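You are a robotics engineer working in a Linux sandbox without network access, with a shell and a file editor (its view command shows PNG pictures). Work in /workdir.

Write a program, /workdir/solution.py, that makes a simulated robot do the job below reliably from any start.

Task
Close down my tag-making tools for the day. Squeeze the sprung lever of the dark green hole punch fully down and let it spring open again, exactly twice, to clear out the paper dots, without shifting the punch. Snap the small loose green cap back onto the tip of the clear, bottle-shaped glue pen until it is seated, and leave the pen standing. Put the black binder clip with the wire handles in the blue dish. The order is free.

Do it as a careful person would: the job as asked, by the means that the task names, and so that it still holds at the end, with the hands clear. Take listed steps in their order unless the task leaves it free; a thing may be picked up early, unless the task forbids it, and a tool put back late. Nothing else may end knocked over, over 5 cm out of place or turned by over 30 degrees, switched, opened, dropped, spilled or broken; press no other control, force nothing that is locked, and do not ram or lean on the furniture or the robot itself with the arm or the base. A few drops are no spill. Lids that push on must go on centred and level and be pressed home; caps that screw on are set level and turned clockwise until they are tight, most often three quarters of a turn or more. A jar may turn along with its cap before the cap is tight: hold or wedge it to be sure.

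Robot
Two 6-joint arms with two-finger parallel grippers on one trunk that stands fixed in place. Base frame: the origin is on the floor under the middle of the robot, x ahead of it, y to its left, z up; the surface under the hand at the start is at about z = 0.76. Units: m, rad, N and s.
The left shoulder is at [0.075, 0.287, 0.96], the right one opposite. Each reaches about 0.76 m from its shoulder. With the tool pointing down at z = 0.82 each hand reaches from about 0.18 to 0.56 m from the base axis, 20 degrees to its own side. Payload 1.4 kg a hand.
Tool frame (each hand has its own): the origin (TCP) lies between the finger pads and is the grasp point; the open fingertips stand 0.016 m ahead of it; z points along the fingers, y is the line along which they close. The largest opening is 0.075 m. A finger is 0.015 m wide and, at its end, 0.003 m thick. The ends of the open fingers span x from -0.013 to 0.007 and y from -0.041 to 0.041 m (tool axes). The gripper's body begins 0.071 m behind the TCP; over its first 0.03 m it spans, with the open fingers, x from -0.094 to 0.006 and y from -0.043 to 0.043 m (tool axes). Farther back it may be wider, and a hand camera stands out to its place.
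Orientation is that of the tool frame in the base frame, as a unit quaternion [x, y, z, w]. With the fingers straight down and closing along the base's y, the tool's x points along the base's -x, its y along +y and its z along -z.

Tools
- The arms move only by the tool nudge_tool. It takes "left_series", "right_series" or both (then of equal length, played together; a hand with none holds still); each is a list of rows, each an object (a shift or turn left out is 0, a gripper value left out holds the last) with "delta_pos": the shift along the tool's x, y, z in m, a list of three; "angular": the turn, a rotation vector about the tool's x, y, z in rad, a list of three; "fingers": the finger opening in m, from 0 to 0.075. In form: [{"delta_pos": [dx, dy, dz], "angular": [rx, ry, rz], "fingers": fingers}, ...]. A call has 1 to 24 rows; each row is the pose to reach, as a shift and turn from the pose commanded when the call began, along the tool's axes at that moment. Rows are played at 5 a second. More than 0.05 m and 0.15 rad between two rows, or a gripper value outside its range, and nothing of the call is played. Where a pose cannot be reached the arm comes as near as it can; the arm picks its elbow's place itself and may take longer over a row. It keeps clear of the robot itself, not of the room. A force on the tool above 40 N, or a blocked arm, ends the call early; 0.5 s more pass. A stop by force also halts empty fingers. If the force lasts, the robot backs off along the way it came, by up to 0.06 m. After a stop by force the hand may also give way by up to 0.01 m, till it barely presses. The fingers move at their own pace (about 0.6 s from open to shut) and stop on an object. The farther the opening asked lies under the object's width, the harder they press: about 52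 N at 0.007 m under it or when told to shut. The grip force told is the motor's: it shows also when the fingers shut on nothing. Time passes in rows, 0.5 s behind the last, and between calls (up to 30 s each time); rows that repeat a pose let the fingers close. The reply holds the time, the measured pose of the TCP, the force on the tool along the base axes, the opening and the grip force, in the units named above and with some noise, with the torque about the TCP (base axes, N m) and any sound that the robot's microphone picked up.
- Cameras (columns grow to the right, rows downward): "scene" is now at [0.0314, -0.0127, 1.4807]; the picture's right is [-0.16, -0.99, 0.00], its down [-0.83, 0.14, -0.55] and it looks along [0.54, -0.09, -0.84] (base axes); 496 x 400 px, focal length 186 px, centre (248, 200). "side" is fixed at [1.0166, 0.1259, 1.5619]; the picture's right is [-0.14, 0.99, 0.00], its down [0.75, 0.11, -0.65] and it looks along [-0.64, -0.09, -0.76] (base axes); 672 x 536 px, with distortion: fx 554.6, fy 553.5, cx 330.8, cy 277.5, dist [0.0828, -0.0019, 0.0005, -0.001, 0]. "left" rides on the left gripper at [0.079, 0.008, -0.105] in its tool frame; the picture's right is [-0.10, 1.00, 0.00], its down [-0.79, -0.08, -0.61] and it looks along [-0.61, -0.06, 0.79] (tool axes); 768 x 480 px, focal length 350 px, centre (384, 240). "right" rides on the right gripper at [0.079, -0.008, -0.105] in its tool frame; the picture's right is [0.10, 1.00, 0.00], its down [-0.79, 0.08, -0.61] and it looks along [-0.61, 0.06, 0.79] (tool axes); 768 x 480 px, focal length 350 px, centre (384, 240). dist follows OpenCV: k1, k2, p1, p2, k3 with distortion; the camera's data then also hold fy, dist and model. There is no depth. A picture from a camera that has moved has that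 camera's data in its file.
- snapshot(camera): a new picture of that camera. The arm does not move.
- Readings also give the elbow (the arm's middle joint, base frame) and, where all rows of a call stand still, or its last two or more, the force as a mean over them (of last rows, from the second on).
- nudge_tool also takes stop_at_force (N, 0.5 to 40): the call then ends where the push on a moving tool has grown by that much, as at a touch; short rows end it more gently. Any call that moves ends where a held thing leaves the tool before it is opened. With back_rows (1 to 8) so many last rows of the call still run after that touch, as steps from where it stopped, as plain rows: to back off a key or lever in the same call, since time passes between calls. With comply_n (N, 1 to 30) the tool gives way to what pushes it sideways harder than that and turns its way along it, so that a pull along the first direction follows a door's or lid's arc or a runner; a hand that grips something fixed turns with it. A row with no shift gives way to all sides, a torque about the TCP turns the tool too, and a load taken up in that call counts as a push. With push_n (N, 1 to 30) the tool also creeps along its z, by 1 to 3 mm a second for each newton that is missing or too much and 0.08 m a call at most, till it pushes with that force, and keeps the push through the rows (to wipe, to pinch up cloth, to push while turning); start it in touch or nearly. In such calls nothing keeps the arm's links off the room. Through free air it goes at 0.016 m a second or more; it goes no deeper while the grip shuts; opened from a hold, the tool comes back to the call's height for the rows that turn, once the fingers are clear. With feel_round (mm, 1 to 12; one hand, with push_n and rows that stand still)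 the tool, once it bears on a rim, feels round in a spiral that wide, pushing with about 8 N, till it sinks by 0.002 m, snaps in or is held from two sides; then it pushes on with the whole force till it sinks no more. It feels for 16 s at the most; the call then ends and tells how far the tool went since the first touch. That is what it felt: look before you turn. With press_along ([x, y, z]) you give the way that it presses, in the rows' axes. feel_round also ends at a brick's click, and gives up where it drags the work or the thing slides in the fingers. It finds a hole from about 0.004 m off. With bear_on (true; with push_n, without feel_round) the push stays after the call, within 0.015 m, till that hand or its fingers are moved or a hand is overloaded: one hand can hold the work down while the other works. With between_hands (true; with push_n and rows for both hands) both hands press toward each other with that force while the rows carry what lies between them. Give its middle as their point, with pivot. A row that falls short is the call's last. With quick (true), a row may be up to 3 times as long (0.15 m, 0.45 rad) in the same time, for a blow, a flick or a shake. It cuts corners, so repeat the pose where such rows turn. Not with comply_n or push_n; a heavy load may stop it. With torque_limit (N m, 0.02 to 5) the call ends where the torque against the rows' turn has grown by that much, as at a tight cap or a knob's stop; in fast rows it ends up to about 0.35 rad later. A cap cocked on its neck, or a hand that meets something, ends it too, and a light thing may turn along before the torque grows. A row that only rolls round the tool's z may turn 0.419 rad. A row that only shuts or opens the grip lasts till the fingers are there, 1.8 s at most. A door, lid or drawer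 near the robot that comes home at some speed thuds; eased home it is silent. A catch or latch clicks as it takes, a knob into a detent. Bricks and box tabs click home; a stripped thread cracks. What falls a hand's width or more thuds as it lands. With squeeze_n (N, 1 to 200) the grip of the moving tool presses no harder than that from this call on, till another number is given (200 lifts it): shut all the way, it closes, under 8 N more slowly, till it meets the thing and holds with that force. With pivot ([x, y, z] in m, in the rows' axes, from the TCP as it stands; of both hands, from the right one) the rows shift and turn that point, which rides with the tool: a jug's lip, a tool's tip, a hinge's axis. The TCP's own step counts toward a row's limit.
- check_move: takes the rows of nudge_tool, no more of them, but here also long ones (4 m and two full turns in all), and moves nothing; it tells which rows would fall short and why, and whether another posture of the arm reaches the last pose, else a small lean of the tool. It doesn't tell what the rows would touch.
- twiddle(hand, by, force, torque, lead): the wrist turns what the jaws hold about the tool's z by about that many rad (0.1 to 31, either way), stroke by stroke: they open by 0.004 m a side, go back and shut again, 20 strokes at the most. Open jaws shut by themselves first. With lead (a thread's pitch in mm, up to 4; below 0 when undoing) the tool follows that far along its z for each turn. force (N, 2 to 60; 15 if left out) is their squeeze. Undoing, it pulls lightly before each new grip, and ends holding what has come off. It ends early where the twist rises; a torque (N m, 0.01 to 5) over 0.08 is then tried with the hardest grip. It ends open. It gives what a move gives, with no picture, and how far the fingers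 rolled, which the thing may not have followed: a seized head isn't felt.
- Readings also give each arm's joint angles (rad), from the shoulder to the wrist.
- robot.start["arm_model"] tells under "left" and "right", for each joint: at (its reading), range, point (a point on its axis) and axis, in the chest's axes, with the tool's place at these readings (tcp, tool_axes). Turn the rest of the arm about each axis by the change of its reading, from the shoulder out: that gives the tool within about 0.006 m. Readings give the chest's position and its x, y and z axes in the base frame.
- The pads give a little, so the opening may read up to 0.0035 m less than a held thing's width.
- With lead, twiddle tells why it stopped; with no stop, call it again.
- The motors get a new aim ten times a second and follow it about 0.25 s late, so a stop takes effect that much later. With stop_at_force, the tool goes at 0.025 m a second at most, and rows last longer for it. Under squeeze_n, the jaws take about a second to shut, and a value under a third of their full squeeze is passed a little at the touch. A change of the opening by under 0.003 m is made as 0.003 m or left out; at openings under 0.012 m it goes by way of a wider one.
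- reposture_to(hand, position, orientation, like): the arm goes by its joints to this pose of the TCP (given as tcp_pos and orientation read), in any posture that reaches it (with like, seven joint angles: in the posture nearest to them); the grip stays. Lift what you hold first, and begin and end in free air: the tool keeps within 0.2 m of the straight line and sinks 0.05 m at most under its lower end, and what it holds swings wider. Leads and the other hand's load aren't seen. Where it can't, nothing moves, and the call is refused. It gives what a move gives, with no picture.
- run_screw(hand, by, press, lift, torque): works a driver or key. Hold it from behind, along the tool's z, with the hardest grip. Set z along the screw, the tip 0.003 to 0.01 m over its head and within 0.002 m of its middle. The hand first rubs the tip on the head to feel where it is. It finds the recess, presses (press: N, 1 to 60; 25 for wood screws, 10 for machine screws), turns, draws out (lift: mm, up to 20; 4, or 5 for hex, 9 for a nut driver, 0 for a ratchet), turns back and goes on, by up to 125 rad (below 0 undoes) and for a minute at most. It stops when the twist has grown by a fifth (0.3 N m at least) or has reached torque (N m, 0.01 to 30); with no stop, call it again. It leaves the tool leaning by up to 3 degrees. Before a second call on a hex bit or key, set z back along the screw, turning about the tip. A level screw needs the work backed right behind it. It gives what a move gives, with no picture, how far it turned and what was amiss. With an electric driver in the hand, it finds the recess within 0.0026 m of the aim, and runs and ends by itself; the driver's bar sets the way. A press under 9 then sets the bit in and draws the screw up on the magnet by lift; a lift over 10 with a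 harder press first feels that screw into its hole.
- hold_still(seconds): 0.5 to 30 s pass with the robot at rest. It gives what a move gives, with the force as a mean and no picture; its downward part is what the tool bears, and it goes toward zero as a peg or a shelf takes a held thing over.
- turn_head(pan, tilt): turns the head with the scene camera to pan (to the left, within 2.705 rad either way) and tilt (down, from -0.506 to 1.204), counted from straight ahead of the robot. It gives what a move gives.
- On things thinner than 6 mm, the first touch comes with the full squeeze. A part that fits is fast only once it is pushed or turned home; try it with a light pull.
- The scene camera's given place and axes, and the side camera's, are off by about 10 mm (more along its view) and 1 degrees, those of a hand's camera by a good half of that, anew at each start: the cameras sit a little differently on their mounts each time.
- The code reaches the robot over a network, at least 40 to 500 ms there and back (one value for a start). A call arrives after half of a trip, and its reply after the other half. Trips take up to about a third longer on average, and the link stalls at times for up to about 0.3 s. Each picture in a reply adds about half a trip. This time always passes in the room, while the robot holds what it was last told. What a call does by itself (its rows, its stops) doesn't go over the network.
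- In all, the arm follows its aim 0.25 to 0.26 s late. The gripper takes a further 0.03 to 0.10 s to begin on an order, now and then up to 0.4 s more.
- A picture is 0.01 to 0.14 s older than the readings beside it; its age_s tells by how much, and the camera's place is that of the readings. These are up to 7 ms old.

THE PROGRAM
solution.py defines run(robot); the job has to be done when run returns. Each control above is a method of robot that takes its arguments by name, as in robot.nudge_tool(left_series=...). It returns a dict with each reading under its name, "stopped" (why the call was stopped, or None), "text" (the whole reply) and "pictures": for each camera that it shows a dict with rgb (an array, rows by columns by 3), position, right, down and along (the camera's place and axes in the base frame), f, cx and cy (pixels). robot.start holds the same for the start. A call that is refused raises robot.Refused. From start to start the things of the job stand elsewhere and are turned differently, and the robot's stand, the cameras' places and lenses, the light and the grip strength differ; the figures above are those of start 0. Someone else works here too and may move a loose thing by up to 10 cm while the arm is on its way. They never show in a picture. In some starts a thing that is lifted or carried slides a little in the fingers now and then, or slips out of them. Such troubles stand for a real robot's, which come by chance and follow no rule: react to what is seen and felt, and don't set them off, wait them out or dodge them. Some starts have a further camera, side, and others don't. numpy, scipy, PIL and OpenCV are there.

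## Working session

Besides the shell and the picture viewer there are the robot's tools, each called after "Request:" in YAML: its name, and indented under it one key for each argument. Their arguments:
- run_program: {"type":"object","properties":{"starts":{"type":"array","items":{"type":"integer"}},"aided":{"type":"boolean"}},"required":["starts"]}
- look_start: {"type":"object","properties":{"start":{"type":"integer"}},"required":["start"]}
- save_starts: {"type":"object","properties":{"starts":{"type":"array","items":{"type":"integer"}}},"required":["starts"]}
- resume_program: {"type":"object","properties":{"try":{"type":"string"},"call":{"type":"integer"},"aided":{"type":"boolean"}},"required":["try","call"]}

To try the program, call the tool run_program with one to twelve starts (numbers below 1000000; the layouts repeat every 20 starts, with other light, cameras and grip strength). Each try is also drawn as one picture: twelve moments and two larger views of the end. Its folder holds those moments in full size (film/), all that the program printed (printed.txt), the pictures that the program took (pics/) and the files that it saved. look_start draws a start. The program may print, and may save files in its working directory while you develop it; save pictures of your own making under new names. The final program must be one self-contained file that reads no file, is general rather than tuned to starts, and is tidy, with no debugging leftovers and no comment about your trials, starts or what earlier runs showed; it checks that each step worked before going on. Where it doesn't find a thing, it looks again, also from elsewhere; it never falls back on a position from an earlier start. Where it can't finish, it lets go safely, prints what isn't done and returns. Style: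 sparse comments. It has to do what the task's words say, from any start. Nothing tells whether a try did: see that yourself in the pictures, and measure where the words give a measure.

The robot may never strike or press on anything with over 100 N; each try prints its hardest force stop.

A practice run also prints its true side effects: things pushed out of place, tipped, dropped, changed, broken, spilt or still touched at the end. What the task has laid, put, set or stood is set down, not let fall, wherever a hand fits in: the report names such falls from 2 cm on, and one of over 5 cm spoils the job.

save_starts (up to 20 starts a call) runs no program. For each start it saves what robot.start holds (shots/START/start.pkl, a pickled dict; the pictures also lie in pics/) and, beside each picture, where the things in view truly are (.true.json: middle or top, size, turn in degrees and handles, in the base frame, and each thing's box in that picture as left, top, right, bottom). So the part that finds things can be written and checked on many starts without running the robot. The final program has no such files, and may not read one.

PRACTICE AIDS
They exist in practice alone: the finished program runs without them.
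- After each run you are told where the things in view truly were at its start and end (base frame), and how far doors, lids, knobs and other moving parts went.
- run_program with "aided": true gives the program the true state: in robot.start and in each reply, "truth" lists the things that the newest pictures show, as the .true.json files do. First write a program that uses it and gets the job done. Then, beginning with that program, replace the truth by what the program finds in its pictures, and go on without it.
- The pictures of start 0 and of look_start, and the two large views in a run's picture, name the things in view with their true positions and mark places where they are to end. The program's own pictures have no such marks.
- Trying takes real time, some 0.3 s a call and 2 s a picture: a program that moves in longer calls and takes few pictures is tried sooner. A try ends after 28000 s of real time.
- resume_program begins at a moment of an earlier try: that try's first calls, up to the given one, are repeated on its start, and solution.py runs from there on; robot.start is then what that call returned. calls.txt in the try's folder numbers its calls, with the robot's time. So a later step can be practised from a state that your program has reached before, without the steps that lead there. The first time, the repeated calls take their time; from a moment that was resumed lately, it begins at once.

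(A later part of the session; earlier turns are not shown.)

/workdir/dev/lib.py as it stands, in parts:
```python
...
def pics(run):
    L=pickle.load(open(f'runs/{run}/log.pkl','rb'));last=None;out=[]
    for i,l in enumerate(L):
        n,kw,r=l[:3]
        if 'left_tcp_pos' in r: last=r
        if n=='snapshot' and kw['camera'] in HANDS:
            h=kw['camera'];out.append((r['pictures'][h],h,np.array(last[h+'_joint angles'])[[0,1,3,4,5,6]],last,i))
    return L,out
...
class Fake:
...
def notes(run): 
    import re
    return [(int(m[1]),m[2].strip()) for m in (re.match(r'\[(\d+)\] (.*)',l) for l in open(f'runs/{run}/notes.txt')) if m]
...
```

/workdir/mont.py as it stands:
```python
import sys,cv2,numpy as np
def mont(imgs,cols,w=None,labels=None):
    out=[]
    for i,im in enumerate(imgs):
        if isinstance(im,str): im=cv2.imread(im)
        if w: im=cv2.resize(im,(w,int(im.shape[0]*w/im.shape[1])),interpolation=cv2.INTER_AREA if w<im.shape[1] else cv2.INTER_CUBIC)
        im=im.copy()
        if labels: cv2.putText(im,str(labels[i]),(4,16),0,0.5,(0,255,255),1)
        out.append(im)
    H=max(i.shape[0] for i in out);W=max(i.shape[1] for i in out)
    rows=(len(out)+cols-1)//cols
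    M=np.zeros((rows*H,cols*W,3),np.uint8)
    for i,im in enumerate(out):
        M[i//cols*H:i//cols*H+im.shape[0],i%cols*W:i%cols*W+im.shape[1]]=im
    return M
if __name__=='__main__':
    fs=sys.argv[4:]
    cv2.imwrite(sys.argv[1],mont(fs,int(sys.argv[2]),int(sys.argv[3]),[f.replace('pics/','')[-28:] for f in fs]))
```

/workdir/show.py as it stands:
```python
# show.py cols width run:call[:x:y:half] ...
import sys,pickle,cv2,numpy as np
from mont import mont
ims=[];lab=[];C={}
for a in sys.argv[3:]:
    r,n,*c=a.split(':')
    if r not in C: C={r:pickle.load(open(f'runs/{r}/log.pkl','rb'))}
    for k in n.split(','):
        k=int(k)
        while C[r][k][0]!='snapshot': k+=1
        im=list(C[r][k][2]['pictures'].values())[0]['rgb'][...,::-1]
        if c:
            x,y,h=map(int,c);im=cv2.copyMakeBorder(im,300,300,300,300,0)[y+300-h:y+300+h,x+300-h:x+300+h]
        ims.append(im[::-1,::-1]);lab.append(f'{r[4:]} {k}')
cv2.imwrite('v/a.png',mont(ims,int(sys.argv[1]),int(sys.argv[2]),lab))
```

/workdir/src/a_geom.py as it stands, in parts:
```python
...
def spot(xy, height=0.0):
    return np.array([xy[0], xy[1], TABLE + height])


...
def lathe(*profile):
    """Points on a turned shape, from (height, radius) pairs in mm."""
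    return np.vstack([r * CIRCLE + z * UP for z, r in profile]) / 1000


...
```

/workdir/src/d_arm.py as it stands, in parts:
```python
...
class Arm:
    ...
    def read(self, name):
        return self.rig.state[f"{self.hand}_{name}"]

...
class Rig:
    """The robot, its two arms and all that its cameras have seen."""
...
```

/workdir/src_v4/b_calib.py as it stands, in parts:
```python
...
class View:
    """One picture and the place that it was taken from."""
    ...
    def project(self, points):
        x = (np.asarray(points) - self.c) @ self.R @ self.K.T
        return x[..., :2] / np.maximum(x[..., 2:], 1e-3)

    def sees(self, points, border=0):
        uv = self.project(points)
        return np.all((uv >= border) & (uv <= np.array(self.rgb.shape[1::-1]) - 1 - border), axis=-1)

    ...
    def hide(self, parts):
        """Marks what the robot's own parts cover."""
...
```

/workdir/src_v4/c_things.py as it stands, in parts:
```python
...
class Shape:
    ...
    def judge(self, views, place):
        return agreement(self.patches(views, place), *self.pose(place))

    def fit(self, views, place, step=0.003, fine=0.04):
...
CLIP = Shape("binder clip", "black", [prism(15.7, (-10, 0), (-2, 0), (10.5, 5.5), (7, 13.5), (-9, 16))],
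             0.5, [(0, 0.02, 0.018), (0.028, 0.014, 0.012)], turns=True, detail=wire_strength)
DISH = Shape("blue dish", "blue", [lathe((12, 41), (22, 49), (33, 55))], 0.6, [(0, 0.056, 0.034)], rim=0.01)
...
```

Request:
run_program:
  starts: [100,101,103,104,106,107,109,110]

```text
start 100: the program ran to its end; ended at 275 s after 174 calls; force stops 0; side effects: none; picture: runs/025_start100/film.png
truly, at the start (base frame, m): punch lever middle [0.333, -0.191, 0.81], turned to -0.0 degrees (shut 0.0, open 22.0); glue pen middle [0.382, -0.062, 0.817], turned -58.0 degrees; binder clip middle [0.433, 0.09, 0.768], turned 45.0 degrees; blue sorting dish middle [0.722, 0.173, 0.776], turned -109.0 degrees; one-hole punch middle [0.322, -0.18, 0.78], turned -135.0 degrees; cap of the glue pen middle [0.481, -0.014, 0.769], turned -135.0 degrees; stapler arm middle [0.461, -0.359, 0.774], turned to -0.0 degrees (shut 0.0, open 7.0); staple magazine middle [0.444, -0.373, 0.774], turned to -0.0 degrees (shut 0.0, open 4.0); rose-gold stapler middle [0.437, -0.382, 0.774], turned -32.0 degrees; cream hang card with a checked header middle [0.582, -0.235, 0.762], turned -130.0 degrees; brown kraft card middle [0.475, -0.388, 0.76], turned -101.0 degrees; plain white card middle [0.608, -0.244, 0.76], turned -142.0 degrees; aged tan card middle [0.547, -0.356, 0.761], turned -180.0 degrees; blue side tab of the game carton middle [0.661, -0.14, 0.772], turned to -0.0 degrees (shut -5.0, open 150.0); strip of tape backing middle [0.555, -0.381, 0.762], its own corners [[0.557, -0.366, 0.763], [0.546, -0.392, 0.762], [0.552, -0.396, 0.762], [0.564, -0.368, 0.763]], 100% lying open; windmill postage stamp middle [0.658, -0.266, 0.762], turned -131.0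 degrees
truly, at the end (base frame, m): punch lever middle [0.333, -0.191, 0.81], turned to -0.0 degrees (shut 0.0, open 22.0); glue pen middle [0.382, -0.062, 0.817], turned -58.0 degrees; binder clip middle [0.703, 0.176, 0.777], turned 78.0 degrees; blue sorting dish middle [0.72, 0.173, 0.776], turned -107.0 degrees; strip of white gauze middle [0.223, -0.477, 0.761], its own corners [[0.257, -0.412, 0.761], [0.16, -0.521, 0.76], [0.187, -0.544, 0.76], [0.283, -0.434, 0.762]], 96% lying open; art brush middle [0.35, -0.612, 0.765], turned -45.0 degrees; rose-gold stapler middle [0.437, -0.382, 0.774], turned -32.0 degrees; staple magazine middle [0.444, -0.373, 0.774], turned to -0.0 degrees (shut 0.0, open 4.0); pale yellow card middle [0.456, -0.495, 0.76], turned -141.0 degrees; stapler arm middle [0.461, -0.359, 0.774], turned to -0.0 degrees (shut 0.0, open 7.0); brown kraft card middle [0.475, -0.388, 0.76], turned -101.0 degrees; cut-out tea card middle [0.488, -0.555, 0.764], turned -149.0 degrees; open white scrap box middle [0.512, -0.565, 0.782], turned -139.0 degrees; narrow dust flap of the white box middle [0.553, -0.515, 0.81], turned to -0.0 degrees (shut 155.0, open 0.0); piece of inked corrugated board middle [0.55, -0.486, 0.762], turned -135.0 degrees; strip of peeled liner middle [0.545, -0.497, 0.764], turned -152.0 degrees
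truly, parts that move: punch lever turns from 0 (shut) to 22 (open) degrees: -0 at the start, -0 to 22 on the way, -0 at the end; stapler arm turns from 0 (shut) to 7 (open) degrees: -0 at the start, -0 to -0 on the way, -0 at the end; staple magazine turns from 0 (shut) to 4 (open) degrees: -0 at the start, -0 to -0 on the way, -0 at the end; blue side tab of the game carton turns from -5 (shut) to 150 (open) degrees: -0 at the start, -0 to -0 on the way, -0 at the end; narrow dust flap of the white box turns from 155 (shut) to 0 (open) degrees: -0 at the start, -0 to -0 on the way, -0 at the end; barcode flap of the game carton turns from -5 (shut) to 150 (open) degrees: -0 at the start, -0 to -0 on the way, -0 at the end

start 101: the program ran to its end; ended at 282 s after 181 calls; force stops 0; side effects: none; picture: runs/025_start101/film.png
truly, at the start (base frame, m): punch lever middle [0.333, -0.12, 0.81], turned to -0.0 degrees (shut 0.0, open 22.0); glue pen middle [0.479, -0.064, 0.817], turned 123.0 degrees; binder clip middle [0.483, 0.199, 0.768], turned 127.0 degrees; blue sorting dish middle [0.547, 0.121, 0.776], turned -53.0 degrees; one-hole punch middle [0.322, -0.11, 0.78], turned -135.0 degrees; cap of the glue pen middle [0.481, 0.057, 0.769], turned -135.0 degrees; stapler arm middle [0.461, -0.288, 0.774], turned to -0.0 degrees (shut 0.0, open 7.0); staple magazine middle [0.444, -0.302, 0.774], turned to -0.0 degrees (shut 0.0, open 4.0); rose-gold stapler middle [0.437, -0.311, 0.774], turned -32.0 degrees; brown kraft card middle [0.475, -0.318, 0.76], turned -101.0 degrees; cream hang card with a checked header middle [0.582, -0.164, 0.762], turned -130.0 degrees; aged tan card middle [0.547, -0.285, 0.761], turned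 -180.0 degrees; plain white card middle [0.608, -0.173, 0.76], turned -142.0 degrees; strip of tape backing middle [0.555, -0.31, 0.762], its own corners [[0.557, -0.296, 0.763], [0.546, -0.321, 0.762], [0.552, -0.326, 0.762], [0.564, -0.298, 0.763]], 100% lying open; pale yellow card middle [0.456, -0.424, 0.76], turned -141.0 degrees; blue side tab of the game carton middle [0.661, -0.069, 0.772], turned to -0.0 degrees (shut -5.0, open 150.0)
truly, at the end (base frame, m): punch lever middle [0.333, -0.12, 0.81], turned to -0.0 degrees (shut 0.0, open 22.0); glue pen middle [0.479, -0.064, 0.817], turned 123.0 degrees; binder clip middle [0.539, 0.121, 0.772], turned 73.0 degrees; blue sorting dish middle [0.547, 0.121, 0.776], turned -53.0 degrees; art brush middle [0.35, -0.541, 0.765], turned -45.0 degrees; pale yellow card middle [0.456, -0.424, 0.76], turned -141.0 degrees; rose-gold stapler middle [0.437, -0.311, 0.774], turned -32.0 degrees; cut-out tea card middle [0.488, -0.484, 0.764], turned -149.0 degrees; staple magazine middle [0.444, -0.302, 0.774], turned to -0.0 degrees (shut 0.0, open 4.0); open white scrap box middle [0.513, -0.495, 0.782], turned -139.0 degrees; narrow dust flap of the white box middle [0.553, -0.444, 0.81], turned to -0.0 degrees (shut 155.0, open 0.0); stapler arm middle [0.461, -0.288, 0.774], turned to -0.0 degrees (shut 0.0, open 7.0); cut-out ticket card middle [0.525, -0.524, 0.764], turned -123.0 degrees; brown kraft card middle [0.475, -0.318, 0.76], turned -101.0 degrees; cap of the craft glue middle [0.609, -0.468, 0.884], turned 177.0 degrees; strip of peeled liner middle [0.546, -0.426, 0.764], turned -152.0 degrees
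truly, parts that move: punch lever turns from 0 (shut) to 22 (open) degrees: -0 at the start, -0 to 22 on the way, -0 at the end; stapler arm turns from 0 (shut) to 7 (open) degrees: -0 at the start, -0 to -0 on the way, -0 at the end; staple magazine turns from 0 (shut) to 4 (open) degrees: -0 at the start, -0 to -0 on the way, -0 at the end; blue side tab of the game carton turns from -5 (shut) to 150 (open) degrees: -0 at the start, -0 to -0 on the way, -0 at the end; narrow dust flap of the white box turns from 155 (shut) to 0 (open) degrees: -0 at the start, -0 to -0 on the way, -0 at the end; barcode flap of the game carton turns from -5 (shut) to 150 (open) degrees: -0 at the start, -0 to -0 on the way, -0 at the end

start 103: the program ran to its end; ended at 290 s after 173 calls; force stops 0; side effects: none; picture: runs/025_start103/film.png
truly, at the start (base frame, m): punch lever middle [0.262, -0.191, 0.81], turned to -0.0 degrees (shut 0.0, open 22.0); glue pen middle [0.438, -0.062, 0.817], turned -107.0 degrees; binder clip middle [0.351, 0.071, 0.768], turned -72.0 degrees; blue sorting dish middle [0.535, 0.25, 0.776], turned -57.0 degrees; one-hole punch middle [0.251, -0.18, 0.78], turned -135.0 degrees; cap of the glue pen middle [0.41, -0.014, 0.769], turned -135.0 degrees; cream hang card with a checked header middle [0.511, -0.235, 0.762], turned -130.0 degrees; stapler arm middle [0.39, -0.359, 0.774], turned to -0.0 degrees (shut 0.0, open 7.0); staple magazine middle [0.373, -0.373, 0.774], turned to -0.0 degrees (shut 0.0, open 4.0); rose-gold stapler middle [0.366, -0.382, 0.774], turned -32.0 degrees; plain white card middle [0.538, -0.244, 0.76], turned -142.0 degrees; blue side tab of the game carton middle [0.591, -0.14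, 0.772], turned to -0.0 degrees (shut -5.0, open 150.0); brown kraft card middle [0.404, -0.388, 0.76], turned -101.0 degrees; aged tan card middle [0.477, -0.356, 0.761], turned -180.0 degrees; barcode flap of the game carton middle [0.63, -0.061, 0.772], turned to -0.0 degrees (shut -5.0, open 150.0); strip of tape backing middle [0.485, -0.381, 0.762], its own corners [[0.486, -0.366, 0.763], [0.475, -0.392, 0.762], [0.482, -0.396, 0.762], [0.493, -0.368, 0.763]], 100% lying open
truly, at the end (base frame, m): punch lever middle [0.262, -0.191, 0.81], turned to -0.0 degrees (shut 0.0, open 22.0); glue pen middle [0.438, -0.063, 0.817], turned -107.0 degrees; binder clip middle [0.54, 0.248, 0.772], turned -96.0 degrees; blue sorting dish middle [0.535, 0.25, 0.776], turned -57.0 degrees; rose-gold stapler middle [0.366, -0.382, 0.774], turned -32.0 degrees; art brush middle [0.279, -0.612, 0.765], turned -45.0 degrees; pale yellow card middle [0.385, -0.495, 0.76], turned -141.0 degrees; staple magazine middle [0.373, -0.373, 0.774], turned to -0.0 degrees (shut 0.0, open 4.0); stapler arm middle [0.39, -0.359, 0.774], turned to -0.0 degrees (shut 0.0, open 7.0); cut-out tea card middle [0.417, -0.555, 0.764], turned -149.0 degrees; brown kraft card middle [0.404, -0.388, 0.76], turned -101.0 degrees; narrow dust flap of the white box middle [0.482, -0.515, 0.81], turned to -0.0 degrees (shut 155.0, open 0.0); open white scrap box middle [0.442, -0.565, 0.782], turned -139.0 degrees; piece of inked corrugated board middle [0.479, -0.486, 0.762], turned -135.0 degrees; strip of peeled liner middle [0.475, -0.497, 0.764], turned -152.0 degrees; cut-out ticket card middle [0.454, -0.595, 0.764], turned -123.0 degrees
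truly, parts that move: punch lever turns from 0 (shut) to 22 (open) degrees: -0 at the start, -0 to 22 on the way, -0 at the end; stapler arm turns from 0 (shut) to 7 (open) degrees: -0 at the start, -0 to -0 on the way, -0 at the end; staple magazine turns from 0 (shut) to 4 (open) degrees: -0 at the start, -0 to -0 on the way, -0 at the end; blue side tab of the game carton turns from -5 (shut) to 150 (open) degrees: -0 at the start, -0 to -0 on the way, -0 at the end; barcode flap of the game carton turns from -5 (shut) to 150 (open) degrees: -0 at the start, -0 to -0 on the way, -0 at the end; narrow dust flap of the white box turns from 155 (shut) to 0 (open) degrees: -0 at the start, -0 to -0 on the way, -0 at the end

start 104: the program ran to its end; ended at 300 s after 196 calls; force stops 0; side effects: none; picture: runs/025_start104/film.png
truly, at the start (base frame, m): punch lever middle [0.333, -0.12, 0.81], turned to -0.0 degrees (shut 0.0, open 22.0); glue pen middle [0.413, -0.072, 0.817], turned -169.0 degrees; binder clip middle [0.589, 0.025, 0.768], turned -161.0 degrees; blue sorting dish middle [0.642, 0.354, 0.776], turned 28.0 degrees; art brush middle [0.35, -0.541, 0.765], turned -45.0 degrees; pale yellow card middle [0.456, -0.424, 0.76], turned -141.0 degrees; rose-gold stapler middle [0.437, -0.311, 0.774], turned -32.0 degrees; cap of the glue pen middle [0.481, 0.057, 0.769], turned -135.0 degrees; cut-out tea card middle [0.488, -0.484, 0.764], turned -149.0 degrees; staple magazine middle [0.444, -0.302, 0.774], turned to -0.0 degrees (shut 0.0, open 4.0); open white scrap box middle [0.512, -0.495, 0.782], turned -139.0 degrees; stapler arm middle [0.461, -0.288, 0.774], turned to -0.0 degrees (shut 0.0, open 7.0);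 brown kraft card middle [0.475, -0.318, 0.76], turned -101.0 degrees; narrow dust flap of the white box middle [0.553, -0.445, 0.81], turned to -0.0 degrees (shut 155.0, open 0.0); cut-out ticket card middle [0.525, -0.524, 0.764], turned -123.0 degrees; one-hole punch middle [0.322, -0.11, 0.78], turned -135.0 degrees
truly, at the end (base frame, m): punch lever middle [0.334, -0.119, 0.81], turned to -0.0 degrees (shut 0.0, open 22.0); glue pen middle [0.413, -0.073, 0.817], turned -168.0 degrees; binder clip middle [0.652, 0.352, 0.772], turned -86.0 degrees; blue sorting dish middle [0.645, 0.354, 0.776], turned 29.0 degrees; art brush middle [0.35, -0.541, 0.765], turned -45.0 degrees; pale yellow card middle [0.456, -0.424, 0.76], turned -141.0 degrees; rose-gold stapler middle [0.437, -0.311, 0.774], turned -32.0 degrees; cut-out tea card middle [0.488, -0.484, 0.764], turned -149.0 degrees; staple magazine middle [0.444, -0.302, 0.774], turned to -0.0 degrees (shut 0.0, open 4.0); open white scrap box middle [0.512, -0.495, 0.782], turned -139.0 degrees; stapler arm middle [0.461, -0.288, 0.774], turned to -0.0 degrees (shut 0.0, open 7.0); narrow dust flap of the white box middle [0.553, -0.445, 0.81], turned to -0.0 degrees (shut 155.0, open 0.0); brown kraft card middle [0.475, -0.318, 0.76], turned -101.0 degrees; cut-out ticket card middle [0.525, -0.524, 0.764], turned -123.0 degrees; strip of peeled liner middle [0.545, -0.426, 0.764], turned -152.0 degrees; cap of the craft glue middle [0.609, -0.468, 0.884], turned 177.0 degrees
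truly, parts that move: punch lever turns from 0 (shut) to 22 (open) degrees: -0 at the start, -0 to 22 on the way, -0 at the end; staple magazine turns from 0 (shut) to 4 (open) degrees: -0 at the start, -0 to -0 on the way, -0 at the end; stapler arm turns from 0 (shut) to 7 (open) degrees: -0 at the start, -0 to -0 on the way, -0 at the end; narrow dust flap of the white box turns from 155 (shut) to 0 (open) degrees: -0 at the start, -0 to -0 on the way, -0 at the end; blue side tab of the game carton turns from -5 (shut) to 150 (open) degrees: -0 at the start, -0 to -0 on the way, -0 at the end; barcode flap of the game carton turns from -5 (shut) to 150 (open) degrees: -0 at the start, -0 to -0 on the way, -0 at the end

start 106: the program ran to its end; ended at 288 s after 171 calls; force stops 0; side effects: none; picture: runs/025_start106/film.png
truly, at the start (base frame, m): punch lever middle [0.262, -0.191, 0.81], turned to -0.0 degrees (shut 0.0, open 22.0); glue pen middle [0.342, 0.013, 0.817], turned 3.0 degrees; binder clip middle [0.357, 0.117, 0.768], turned 119.0 degrees; blue sorting dish middle [0.651, 0.216, 0.776], turned 72.0 degrees; rose-gold stapler middle [0.366, -0.382, 0.774], turned -32.0 degrees; staple magazine middle [0.373, -0.373, 0.774], turned to -0.0 degrees (shut 0.0, open 4.0); stapler arm middle [0.39, -0.359, 0.774], turned to -0.0 degrees (shut 0.0, open 7.0); pale yellow card middle [0.385, -0.495, 0.76], turned -141.0 degrees; brown kraft card middle [0.404, -0.388, 0.76], turned -101.0 degrees; narrow dust flap of the white box middle [0.482, -0.515, 0.81], turned to -0.0 degrees (shut 155.0, open 0.0); art brush middle [0.279, -0.612, 0.765], turned -45.0 degrees; cap of the craft glue middle [0.539, -0.539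, 0.884], turned 177.0 degrees; cut-out tea card middle [0.417, -0.555, 0.764], turned -149.0 degrees; cap of the glue pen middle [0.41, -0.014, 0.769], turned -135.0 degrees; open white scrap box middle [0.442, -0.565, 0.782], turned -139.0 degrees; piece of inked corrugated board middle [0.479, -0.486, 0.762], turned -135.0 degrees
truly, at the end (base frame, m): punch lever middle [0.262, -0.191, 0.81], turned to -0.0 degrees (shut 0.0, open 22.0); glue pen middle [0.342, 0.013, 0.817], turned 3.0 degrees; binder clip middle [0.644, 0.216, 0.772], turned 82.0 degrees; blue sorting dish middle [0.651, 0.216, 0.776], turned 72.0 degrees; rose-gold stapler middle [0.366, -0.382, 0.774], turned -32.0 degrees; pale yellow card middle [0.385, -0.495, 0.76], turned -141.0 degrees; staple magazine middle [0.373, -0.373, 0.774], turned to -0.0 degrees (shut 0.0, open 4.0); art brush middle [0.279, -0.612, 0.765], turned -45.0 degrees; stapler arm middle [0.39, -0.359, 0.774], turned to -0.0 degrees (shut 0.0, open 7.0); cut-out tea card middle [0.417, -0.555, 0.764], turned -149.0 degrees; brown kraft card middle [0.404, -0.388, 0.76], turned -101.0 degrees; narrow dust flap of the white box middle [0.482, -0.515, 0.81], turned to -0.0 degrees (shut 155.0, open 0.0); open white scrap box middle [0.442, -0.565, 0.782], turned -139.0 degrees; piece of inked corrugated board middle [0.479, -0.486, 0.762], turned -135.0 degrees; strip of peeled liner middle [0.475, -0.497, 0.764], turned -152.0 degrees; cut-out ticket card middle [0.454, -0.595, 0.764], turned -123.0 degrees
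truly, parts that move: punch lever turns from 0 (shut) to 22 (open) degrees: -0 at the start, -0 to 22 on the way, -0 at the end; staple magazine turns from 0 (shut) to 4 (open) degrees: -0 at the start, -0 to -0 on the way, -0 at the end; stapler arm turns from 0 (shut) to 7 (open) degrees: -0 at the start, -0 to -0 on the way, -0 at the end; narrow dust flap of the white box turns from 155 (shut) to 0 (open) degrees: -0 at the start, -0 to -0 on the way, -0 at the end; barcode flap of the game carton turns from -5 (shut) to 150 (open) degrees: -0 at the start, -0 to -0 on the way, -0 at the end; blue side tab of the game carton turns from -5 (shut) to 150 (open) degrees: -0 at the start, -0 to -0 on the way, -0 at the end

start 107: the program ran to its end; ended at 304 s after 183 calls; force stops 0; side effects: none; picture: runs/025_start107/film.png
truly, at the start (base frame, m): punch lever middle [0.297, -0.156, 0.81], turned to -0.0 degrees (shut 0.0, open 22.0); glue pen middle [0.463, -0.035, 0.817], turned 15.0 degrees; binder clip middle [0.538, 0.12, 0.768], turned 128.0 degrees; blue sorting dish middle [0.66, 0.204, 0.776], turned -37.0 degrees; one-hole punch middle [0.286, -0.145, 0.78], turned -135.0 degrees; cap of the glue pen middle [0.445, 0.021, 0.769], turned -135.0 degrees; stapler arm middle [0.426, -0.324, 0.774], turned to -0.0 degrees (shut 0.0, open 7.0); staple magazine middle [0.408, -0.337, 0.774], turned to -0.0 degrees (shut 0.0, open 4.0); rose-gold stapler middle [0.402, -0.347, 0.774], turned -32.0 degrees; cream hang card with a checked header middle [0.547, -0.199, 0.762], turned -130.0 degrees; brown kraft card middle [0.439, -0.353, 0.76], turned -101.0 degrees; plain white card middle [0.573, -0.209, 0.76], turned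 -142.0 degrees; aged tan card middle [0.512, -0.32, 0.761], turned -180.0 degrees; strip of tape backing middle [0.52, -0.346, 0.762], its own corners [[0.522, -0.331, 0.763], [0.51, -0.357, 0.762], [0.517, -0.361, 0.762], [0.528, -0.333, 0.763]], 100% lying open; blue side tab of the game carton middle [0.626, -0.104, 0.772], turned to -0.0 degrees (shut -5.0, open 150.0); windmill postage stamp middle [0.622, -0.23, 0.762], turned -131.0 degrees
truly, at the end (base frame, m): punch lever middle [0.298, -0.155, 0.81], turned to -0.0 degrees (shut 0.0, open 22.0); glue pen middle [0.466, -0.039, 0.817], turned 15.0 degrees; binder clip middle [0.651, 0.205, 0.774], turned 81.0 degrees; blue sorting dish middle [0.66, 0.204, 0.776], turned -37.0 degrees; art brush middle [0.315, -0.576, 0.765], turned -45.0 degrees; pale yellow card middle [0.421, -0.46, 0.76], turned -141.0 degrees; rose-gold stapler middle [0.402, -0.347, 0.774], turned -32.0 degrees; staple magazine middle [0.408, -0.337, 0.774], turned to -0.0 degrees (shut 0.0, open 4.0); cut-out tea card middle [0.452, -0.519, 0.764], turned -149.0 degrees; open white scrap box middle [0.477, -0.53, 0.782], turned -139.0 degrees; stapler arm middle [0.426, -0.324, 0.774], turned to -0.0 degrees (shut 0.0, open 7.0); narrow dust flap of the white box middle [0.518, -0.48, 0.81], turned to -0.0 degrees (shut 155.0, open 0.0); brown kraft card middle [0.439, -0.353, 0.76], turned -101.0 degrees; cut-out ticket card middle [0.49, -0.56, 0.764], turned -123.0 degrees; strip of peeled liner middle [0.51, -0.461, 0.764], turned -152.0 degrees; piece of inked corrugated board middle [0.515, -0.451, 0.762], turned -135.0 degrees
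truly, parts that move: punch lever turns from 0 (shut) to 22 (open) degrees: -0 at the start, -0 to 22 on the way, -0 at the end; stapler arm turns from 0 (shut) to 7 (open) degrees: -0 at the start, -0 to -0 on the way, -0 at the end; staple magazine turns from 0 (shut) to 4 (open) degrees: -0 at the start, -0 to -0 on the way, -0 at the end; blue side tab of the game carton turns from -5 (shut) to 150 (open) degrees: -0 at the start, -0 to -0 on the way, -0 at the end; narrow dust flap of the white box turns from 155 (shut) to 0 (open) degrees: -0 at the start, -0 to -0 on the way, -0 at the end; barcode flap of the game carton turns from -5 (shut) to 150 (open) degrees: -0 at the start, -0 to -0 on the way, -0 at the end

start 109: the program ran to its end; ended at 281 s after 169 calls; force stops 0; side effects: none; picture: runs/025_start109/film.png
truly, at the start (base frame, m): punch lever middle [0.333, -0.191, 0.81], turned to -0.0 degrees (shut 0.0, open 22.0); glue pen middle [0.351, 0.012, 0.817], turned -33.0 degrees; binder clip middle [0.591, 0.062, 0.768], turned 40.0 degrees; blue sorting dish middle [0.639, 0.205, 0.776], turned 36.0 degrees; one-hole punch middle [0.322, -0.18, 0.78], turned -135.0 degrees; cap of the glue pen middle [0.481, -0.014, 0.769], turned -135.0 degrees; stapler arm middle [0.461, -0.359, 0.774], turned to -0.0 degrees (shut 0.0, open 7.0); staple magazine middle [0.444, -0.373, 0.774], turned to -0.0 degrees (shut 0.0, open 4.0); rose-gold stapler middle [0.437, -0.382, 0.774], turned -32.0 degrees; cream hang card with a checked header middle [0.582, -0.235, 0.762], turned -130.0 degrees; brown kraft card middle [0.475, -0.388, 0.76], turned -101.0 degrees; plain white card middle [0.608, -0.244, 0.76], turned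 -142.0 degrees
truly, at the end (base frame, m): punch lever middle [0.333, -0.191, 0.81], turned to -0.0 degrees (shut 0.0, open 22.0); glue pen middle [0.351, 0.012, 0.817], turned -33.0 degrees; binder clip middle [0.632, 0.206, 0.772], turned 80.0 degrees; blue sorting dish middle [0.639, 0.205, 0.776], turned 36.0 degrees; strip of white gauze middle [0.223, -0.477, 0.761], its own corners [[0.257, -0.412, 0.761], [0.16, -0.521, 0.76], [0.187, -0.544, 0.76], [0.283, -0.434, 0.762]], 96% lying open; art brush middle [0.35, -0.612, 0.765], turned -45.0 degrees; rose-gold stapler middle [0.437, -0.382, 0.774], turned -32.0 degrees; pale yellow card middle [0.456, -0.495, 0.76], turned -141.0 degrees; staple magazine middle [0.444, -0.373, 0.774], turned to -0.0 degrees (shut 0.0, open 4.0); stapler arm middle [0.461, -0.359, 0.774], turned to -0.0 degrees (shut 0.0, open 7.0); brown kraft card middle [0.475, -0.388, 0.76], turned -101.0 degrees; cut-out tea card middle [0.488, -0.555, 0.764], turned -149.0 degrees; open white scrap box middle [0.513, -0.565, 0.782], turned -139.0 degrees; narrow dust flap of the white box middle [0.553, -0.515, 0.81], turned to -0.0 degrees (shut 155.0, open 0.0); piece of inked corrugated board middle [0.55, -0.486, 0.762], turned -135.0 degrees; strip of peeled liner middle [0.546, -0.496, 0.764], turned -152.0 degrees
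truly, parts that move: punch lever turns from 0 (shut) to 22 (open) degrees: -0 at the start, -0 to 22 on the way, -0 at the end; stapler arm turns from 0 (shut) to 7 (open) degrees: -0 at the start, -0 to -0 on the way, -0 at the end; staple magazine turns from 0 (shut) to 4 (open) degrees: -0 at the start, -0 to -0 on the way, -0 at the end; narrow dust flap of the white box turns from 155 (shut) to 0 (open) degrees: -0 at the start, -0 to -0 on the way, -0 at the end; barcode flap of the game carton turns from -5 (shut) to 150 (open) degrees: -0 at the start, -0 to -0 on the way, -0 at the end; blue side tab of the game carton turns from -5 (shut) to 150 (open) degrees: -0 at the start, -0 to -0 on the way, -0 at the end

start 110: the program ran to its end; ended at 361 s after 209 calls; force stops 0; side effects: none; picture: runs/025_start110/film.png
truly, at the start (base frame, m): punch lever middle [0.333, -0.191, 0.81], turned to -0.0 degrees (shut 0.0, open 22.0); glue pen middle [0.525, 0.03, 0.817], turned -136.0 degrees; binder clip middle [0.573, 0.057, 0.768], turned 51.0 degrees; blue sorting dish middle [0.595, 0.177, 0.776], turned -57.0 degrees; one-hole punch middle [0.322, -0.18, 0.78], turned -135.0 degrees; cap of the glue pen middle [0.481, -0.014, 0.769], turned -135.0 degrees; stapler arm middle [0.461, -0.359, 0.774], turned to -0.0 degrees (shut 0.0, open 7.0); staple magazine middle [0.444, -0.373, 0.774], turned to -0.0 degrees (shut 0.0, open 4.0); rose-gold stapler middle [0.437, -0.382, 0.774], turned -32.0 degrees; cream hang card with a checked header middle [0.582, -0.235, 0.762], turned -130.0 degrees; brown kraft card middle [0.475, -0.388, 0.76], turned -101.0 degrees; plain white card middle [0.608, -0.244, 0.76], turned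 -142.0 degrees; aged tan card middle [0.547, -0.356, 0.761], turned -180.0 degrees; blue side tab of the game carton middle [0.661, -0.14, 0.772], turned to -0.0 degrees (shut -5.0, open 150.0); strip of tape backing middle [0.555, -0.381, 0.762], its own corners [[0.557, -0.366, 0.763], [0.546, -0.392, 0.762], [0.552, -0.396, 0.762], [0.564, -0.368, 0.763]], 100% lying open; windmill postage stamp middle [0.658, -0.266, 0.762], turned -131.0 degrees
truly, at the end (base frame, m): punch lever middle [0.333, -0.191, 0.81], turned to -0.0 degrees (shut 0.0, open 22.0); glue pen middle [0.513, -0.001, 0.817], turned -136.0 degrees; binder clip middle [0.588, 0.178, 0.772], turned 77.0 degrees; blue sorting dish middle [0.595, 0.177, 0.776], turned -57.0 degrees; strip of white gauze middle [0.223, -0.477, 0.761], its own corners [[0.257, -0.412, 0.761], [0.16, -0.521, 0.76], [0.187, -0.544, 0.76], [0.283, -0.434, 0.762]], 96% lying open; rose-gold stapler middle [0.437, -0.382, 0.774], turned -32.0 degrees; art brush middle [0.35, -0.612, 0.765], turned -45.0 degrees; staple magazine middle [0.444, -0.373, 0.774], turned to -0.0 degrees (shut 0.0, open 4.0); pale yellow card middle [0.456, -0.495, 0.76], turned -141.0 degrees; stapler arm middle [0.461, -0.359, 0.774], turned to -0.0 degrees (shut 0.0, open 7.0); brown kraft card middle [0.475, -0.388, 0.76], turned -101.0 degrees; cut-out tea card middle [0.488, -0.555, 0.764], turned -149.0 degrees; open white scrap box middle [0.512, -0.565, 0.782], turned -139.0 degrees; narrow dust flap of the white box middle [0.553, -0.515, 0.81], turned to -0.0 degrees (shut 155.0, open 0.0); piece of inked corrugated board middle [0.55, -0.486, 0.762], turned -135.0 degrees; cut-out ticket card middle [0.525, -0.595, 0.764], turned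 -123.0 degrees
truly, parts that move: punch lever turns from 0 (shut) to 22 (open) degrees: -0 at the start, -0 to 22 on the way, -0 at the end; stapler arm turns from 0 (shut) to 7 (open) degrees: -0 at the start, -0 to -0 on the way, -0 at the end; staple magazine turns from 0 (shut) to 4 (open) degrees: -0 at the start, -0 to -0 on the way, -0 at the end; blue side tab of the game carton turns from -5 (shut) to 150 (open) degrees: -0 at the start, -0 to -0 on the way, -0 at the end; narrow dust flap of the white box turns from 155 (shut) to 0 (open) degrees: -0 at the start, -0 to -0 on the way, -0 at the end; barcode flap of the game carton turns from -5 (shut) to 150 (open) degrees: -0 at the start, -0 to -0 on the way, -0 at the end
```

```bash
cd /workdir && python3 sumry.py 025
```

```text
025_start100 minlink 4|cap:0.88, 0.75, 0.6|pen:0.74|punch:0.83|clip:0.84|dish:0.89|cap 1.117|@52 held 0.99 [-0.3 -1.4] 0.0109 0.95|snap@7.5|@85 capped 0.92 1.0 [ 0.2 -0.4 0. ]|clip 0.55|drop 1.34|@110 check blue dish 0.81 1.0 [-6.9 4.2 0. ] 0.74|blk0.93|punch 0.9 R|T|L25.4/30.1|T|L25.5/29.7|@171 capped 0.92 1.0 [-0. -0.1 0. ]|blk0.9
025_start101 minlink 4|cap:0.89, 0.75, 0.6|pen:0.72|punch:0.85|clip:0.81|dish:0.89|cap 1.598 R|@60 held 0.98 [ 1. -3.5] 0.0116 0.77|snap@9.0|@97 capped 0.89 1.0 [ 1. -0.1 0. ]|clip 1.59|drop 0.0|@113 low|blk1.1|punch 0.9 R|T|L27.2/29.6|T|L27.2/29.5|@177 capped 0.9 1.0 [0. 0. 0.]|blk1.06
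025_start103 minlink 4|cap:0.87, 0.74, 0.6|pen:0.66|punch:0.82|clip:0.87|dish:0.82|cap 2.371|snap@10.5|@89 capped 0.89 1.0 [ 0.4 -2.2 0. ]|clip 0.20|@93 check glue pen 0.54 1.0 [-0.2 0.5 0. ] 0.54|drop 0.0|@104 low|blk0.7|punch 0.7 R|T|L24.2/29.8|T|L24.3/29.7|@169 capped 0.88 1.0 [0.1 0.3 0. ]|blk0.72
025_start104 minlink 3|cap:0.9, 0.75, 0.6|pen:0.78|punch:0.85|clip:0.87|dish:0.82|cap 1.084|@55 held 0.99 [-0.4 -1.4] 0.0108 0.94|snap@7.5|@85 capped 0.92 1.0 [ 0.7 -0.3 0. ]|clip 0.35|@96 check binder clip 0.0 1.0 [0. 0. 0.] 0.0|@103 clip:0.85[0.5811 0.1348 4.9143]|@103 AGAIN the binder clip did not show in its place|clip 0.31|drop 0.0|@117 low|@123 UNSETTLED [-3.1 0.7 -6.1 -0.3 16.3 1.3]|blk0.54|@132 REPLY ["right hand would fall short: row 8 (row 8: the arm would meet the robot's body; short by 0.012 m and 0.035 rad; no clear posture reaches the last pose from here; it does with the tool turned by [-0.244, 0.10|@133 REPLY ["right hand would fall short: row 8 (row 8: the arm would meet the robot's body; short by 0.027 m and 0.087 rad; no clear posture reaches the last pose from here; it does with the tool turned by [-0.209, 0.15|punch 1.4 R|T|L26.3/29.5|T|L26.4/29.4|@192 capped 0.92 1.0 [0. 0. 0.]|blk0.54
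025_start106 minlink 4|cap:0.81, 0.71, 0.6|pen:0.84|punch:0.83|clip:0.84|dish:0.9|cap 2.006|snap@9.0|@83 capped 0.92 1.0 [0.6 0.6 0. ]|clip 0.40|drop 0.22|@100 low|blk0.98|punch 0.6 R|T|L24.8/30.5|T|L24.5/30.3|@167 capped 0.92 1.0 [ 0. -0.5 0. ]|blk1.03
025_start107 minlink 5|cap:0.88, 0.75, 0.6|pen:0.81|punch:0.87|clip:0.79|dish:0.9|cap 2.190|snap@10.5|@98 capped 0.92 1.0 [ 3.2 -4.3 0. ]|clip 0.29|drop 0.0|@114 low|blk0.97|punch 0.8 R|T|L25.5/30.0|T|L25.4/29.9|@179 capped 0.92 1.0 [-0. 0.1 0. ]|blk0.97
025_start109 minlink 4|cap:0.87, 0.73, 0.6|pen:0.76|punch:0.87|clip:0.84|dish:0.9|cap 1.059 R|@57 held 0.99 [ 0.2 -2.3] 0.0112 0.88|@64 held 0.97 [-0.2 1.7] 0.0102 0.83|snap@10.5|@87 capped 0.93 1.0 [ 0.7 -0.8 0. ]|clip 0.17|drop 0.0|@102 low|blk1.06|punch 0.9 R|T|L25.8/29.6|T|L26.3/29.5|@165 capped 0.92 1.0 [0.2 0.2 0. ]|blk1.03
025_start110 minlink 4|cap:0.88, 0.77, 0.6|pen:0.75|punch:0.86|clip:0.6|dish:0.89|cap 1.946 R|axis 0.33 [-1. -0.25 0. ]|axis 0.32 [-0.5 0. 0. ]|snap@10.5|@91 capped 0.91 1.0 [4.6 0.1 0. ]|cap 1.389|shift lef|clip 0.92|drop 0.0|blk1.04|punch 0.8 R|T|L27.4/29.7|T|L27.9/29.7|@205 capped 0.91 1.0 [-0.2 2.3 0. ]|blk1.02
```

```bash
cd /workdir && grep -E "axis|off|lower|press|snap|capped|held" runs/025_start107/notes.txt | cut -c1-150 | head -48; echo; sed -n '/plan drop/,/black/p' runs/025_start104/notes.txt | cut -c1-160 | head -14
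```

```text
[56]   held 0.99 [ 0.1 -1.1] 0.0106 0.96
[66]   held 0.99 [-0.2  0.1] 0.0103 0.99
[66]   axis 0.52 [-0.25  1.    0.  ]
[66]   off -1.2
[72]   held 0.98 [-0.1 -0.2] 0.0103 0.98
[72]   axis 0.55 [-0.25  0.75  0.  ]
[72]   off 0.5
[78]   lower [  0.3  -0.7 117.6] [ 1.8 -8.4  1.4  4.9  1.7  3.4]
[79]   lower [ -0.7   0.6 114.5] [ 2.4  8.  -0.5  2.3  2.9  3.4]
[80]   lower [ -1.    0.9 112. ] [ 2.5  8.6 -0.6 -2.4  3.   3.4]
[81]   lower [ -1.3   1.2 109.6] [ 2.6  9.5 -0.7 -8.6  3.2  3.3]
[82]   lower [ -1.4   1.3 105.5] [  2.8   6.8  -0.9 -13.1   3.4   3.3]
[83]   lower [ -0.7   0.7 103.8] [  2.9   9.4  -1.  -15.1   3.5   3.3]
[84]   press 1.5 [ -0.2   0.3 101.7] [-0.5, 0.0, 3.0] 2.1 [-0.2 -5.9  4.2 -2.2 -0.  -0. ]
[85]   press 3.0 [  0.1  -0.4 101.2] [-1.3, 1.2, 4.7] 3.5 [ 0.8 -3.9  4.2 -6.2  1.  -0. ]
[86]   press 4.5 [  0.9  -0.4 101.1] [-2.7, 2.6, 5.1] 4.9 [-0.2 -2.9  4.2 -9.2  1.  -0. ]
[87]   press 6.0 [  1.7  -1.8 100.9] [-2.6, 2.5, 5.3] 6.1 [  0.8  -0.9   5.2 -18.2   1.   -0. ]
[88]   press 7.5 [ 1.6 -1.  99.3] [-1.4, 0.2, 7.5] 7.1 [ -0.2   1.1   7.2 -19.2   1.   -0. ]
[89]   press 9.0 [ 2.2 -1.5 99.4] [-1.8, 0.7, 9.0] 8.4 [ -0.2   1.1   9.2 -25.2   1.   -0. ]
[90] REPLY ['heard: snap']
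[90]   press 10.5 [ 0.9 -0.5 97.6] [-1.2, 1.5, 9.3] 9.6 [ -0.2   3.1   9.2 -19.2   1.    2. ]
[91]   press 12.5 [-1. -1. 97.] [-0.9, 1.4, 11.1] 11.5 [  2.8   3.1   9.2 -14.2   1.    2. ]
[92]   press eased [  2.1  -1.4 100.9] [-0.7, 1.3, -0.1]
[98]   capped 0.92 1.0 [ 3.2 -4.3  0. ]
[179]   capped 0.92 1.0 [-0.   0.1  0. ]

[117] plan drop 0.0 [ 0.5204  0.0485 -0.8525] [-0.0152 -0.0014  0.0238]
[117]   low
[119]   check blue dish 0.86 1.0 [-0.9  1.1  0. ] 0.85
[119]   settle 0 [ 2.1  2.4 -4.2  3.3  1.7 -0.1]
[123]   UNSETTLED [-3.1  0.7 -6.1 -0.3 16.3  1.3]
[123]   clip width 0.0308
[124]   check blue dish 0.89 0.94 [2.1 1.  0. ] 0.87
[129]   check blue dish 0.9 1.0 [2.7 0.7 0. ] 0.87
[129]   black in dish 0.54
```

```bash
cd /workdir && export OMP_NUM_THREADS=1 OPENBLAS_NUM_THREADS=1 && grep -n "" runs/025_start104/notes.txt | sed -n '/plan clip/,/plan drop/p' | cut -c1-140 | tail -9; python3 show.py 2 640 025_start104:110,119,124,129
```

```text
41:[103] find binder clip 5 [np.float64(0.85)] [0.5811 0.1348 4.9143]
42:[103] AGAIN the binder clip did not show in its place
43:[105] plan clip 0.3123806996157058 [ 0.1048 -0.5121 -0.8525]
44:[109]   check binder clip 0.72 1.0 [-0.4  0.7  9.2] 0.69
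45:[111]   check binder clip 0.75 1.0 [-0.3  0.6  5.8] 0.73
46:[111]   settle 0 [ 0.6  1.5 -1.   0.8 -0.5  1.6]
47:[113]   settle 1 [-0.2  1.1 -1.5  0.2 -3.4  0.6]
48:[115]   clip width 0.0308
49:[117] plan drop 0.0 [ 0.5204  0.0485 -0.8525] [-0.0152 -0.0014  0.0238]
```

View /workdir/v/a.png

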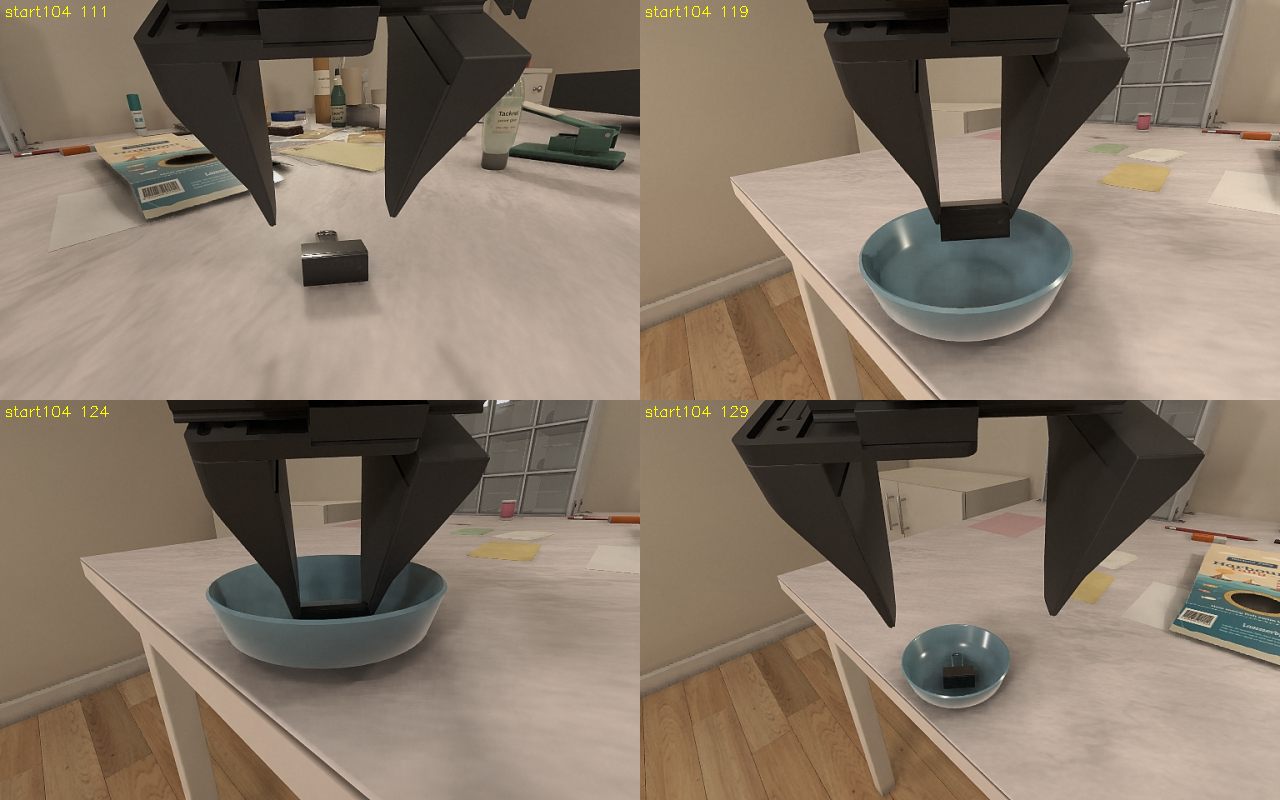

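```bash
cd /workdir && grep -h "black in dish" runs/*/notes.txt | awk '{print $NF}' | sort -n | uniq -c | awk '{printf "%s(%s) ", $2, $1}'; echo; export OMP_NUM_THREADS=1 OPENBLAS_NUM_THREADS=1; cat > dev/t45.py <<'E'
from lib import *
import lib;lib.note=lambda *a:None
for run in sorted(glob.glob('runs/025_*'))[:8]:
    run=run[5:];txt=open(f'runs/{run}/notes.txt').read()
    import re
    d=re.search(r'find blue dish 6 \[.*?\] \[(.*?)\]',txt)[1];dish=np.array(d.split(),float)
    L,P=pics(run);rig=Rig(Fake(L[0][2]));out=[]
    for n,(pic,h,q,last,i) in enumerate(P[:16]):
        v=View(pic,h);v.hide([])
        if not v.sees(spot(dish)+DISH.points).all(): continue
        pl=DISH.fit([v],dish,0.01)
        if DISH.judge([v],pl)[0]<0.6: continue
        inside, outline = (cv2.convexHull(np.round(v.project(spot(pl) + points)).astype(np.int32)) for points in (lathe((33, 52)), CLIP.points))
        mask = cv2.fillConvexPoly(np.zeros_like(v.clear), inside, 255) & v.clear
        out.append(round(np.sum(v.paints["black"][mask > 0] > 127) / cv2.contourArea(outline),2))
    print(run,[float(x) for x in out])
E
cd dev; python3 t45.py
```

```text
0.0(5) 0.54(3) 0.56(2) 0.57(1) 0.58(2) 0.67(1) 0.68(1) 0.7(2) 0.71(1) 0.72(1) 0.89(1) 0.9(1) 0.91(1) 0.92(2) 0.93(3) 0.94(5) 0.96(2) 0.97(4) 0.98(1) 0.99(3) 1.0(1) 1.01(2) 1.02(3) 1.03(2) 1.04(2) 1.05(3) 1.06(2) 1.08(1) 1.1(1) 
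025_start100 [0.0, 0.0, 0.13, 0.0, 1.55, 0.01, 0.0, 1.05, 0.0, 0.0]
025_start101 [1.42, 0.0, 0.0, 0.0, 0.07, 0.0, 0.0, 0.0, 0.0, 0.0]
025_start103 [0.0, 0.0, 1.29, 0.0, 0.0]
025_start104 [0.0, 0.0, 0.0, 0.0, 0.0, 0.0, 0.0]
025_start106 [0.0, 0.04, 0.0, 0.0, 0.0, 0.0, 0.0, 0.0]
025_start107 [0.0, 0.8, 0.0, 0.0, 0.0, 0.0, 0.1, 0.0, 0.0]
025_start109 [0.0, 0.0, 0.0, 1.26, 0.0, 0.0, 0.0, 0.0]
025_start110 [0.0, 0.0, 0.0, 0.06, 0.0, 0.0, 0.0, 0.0, 0.0, 0.0, 0.0]
```

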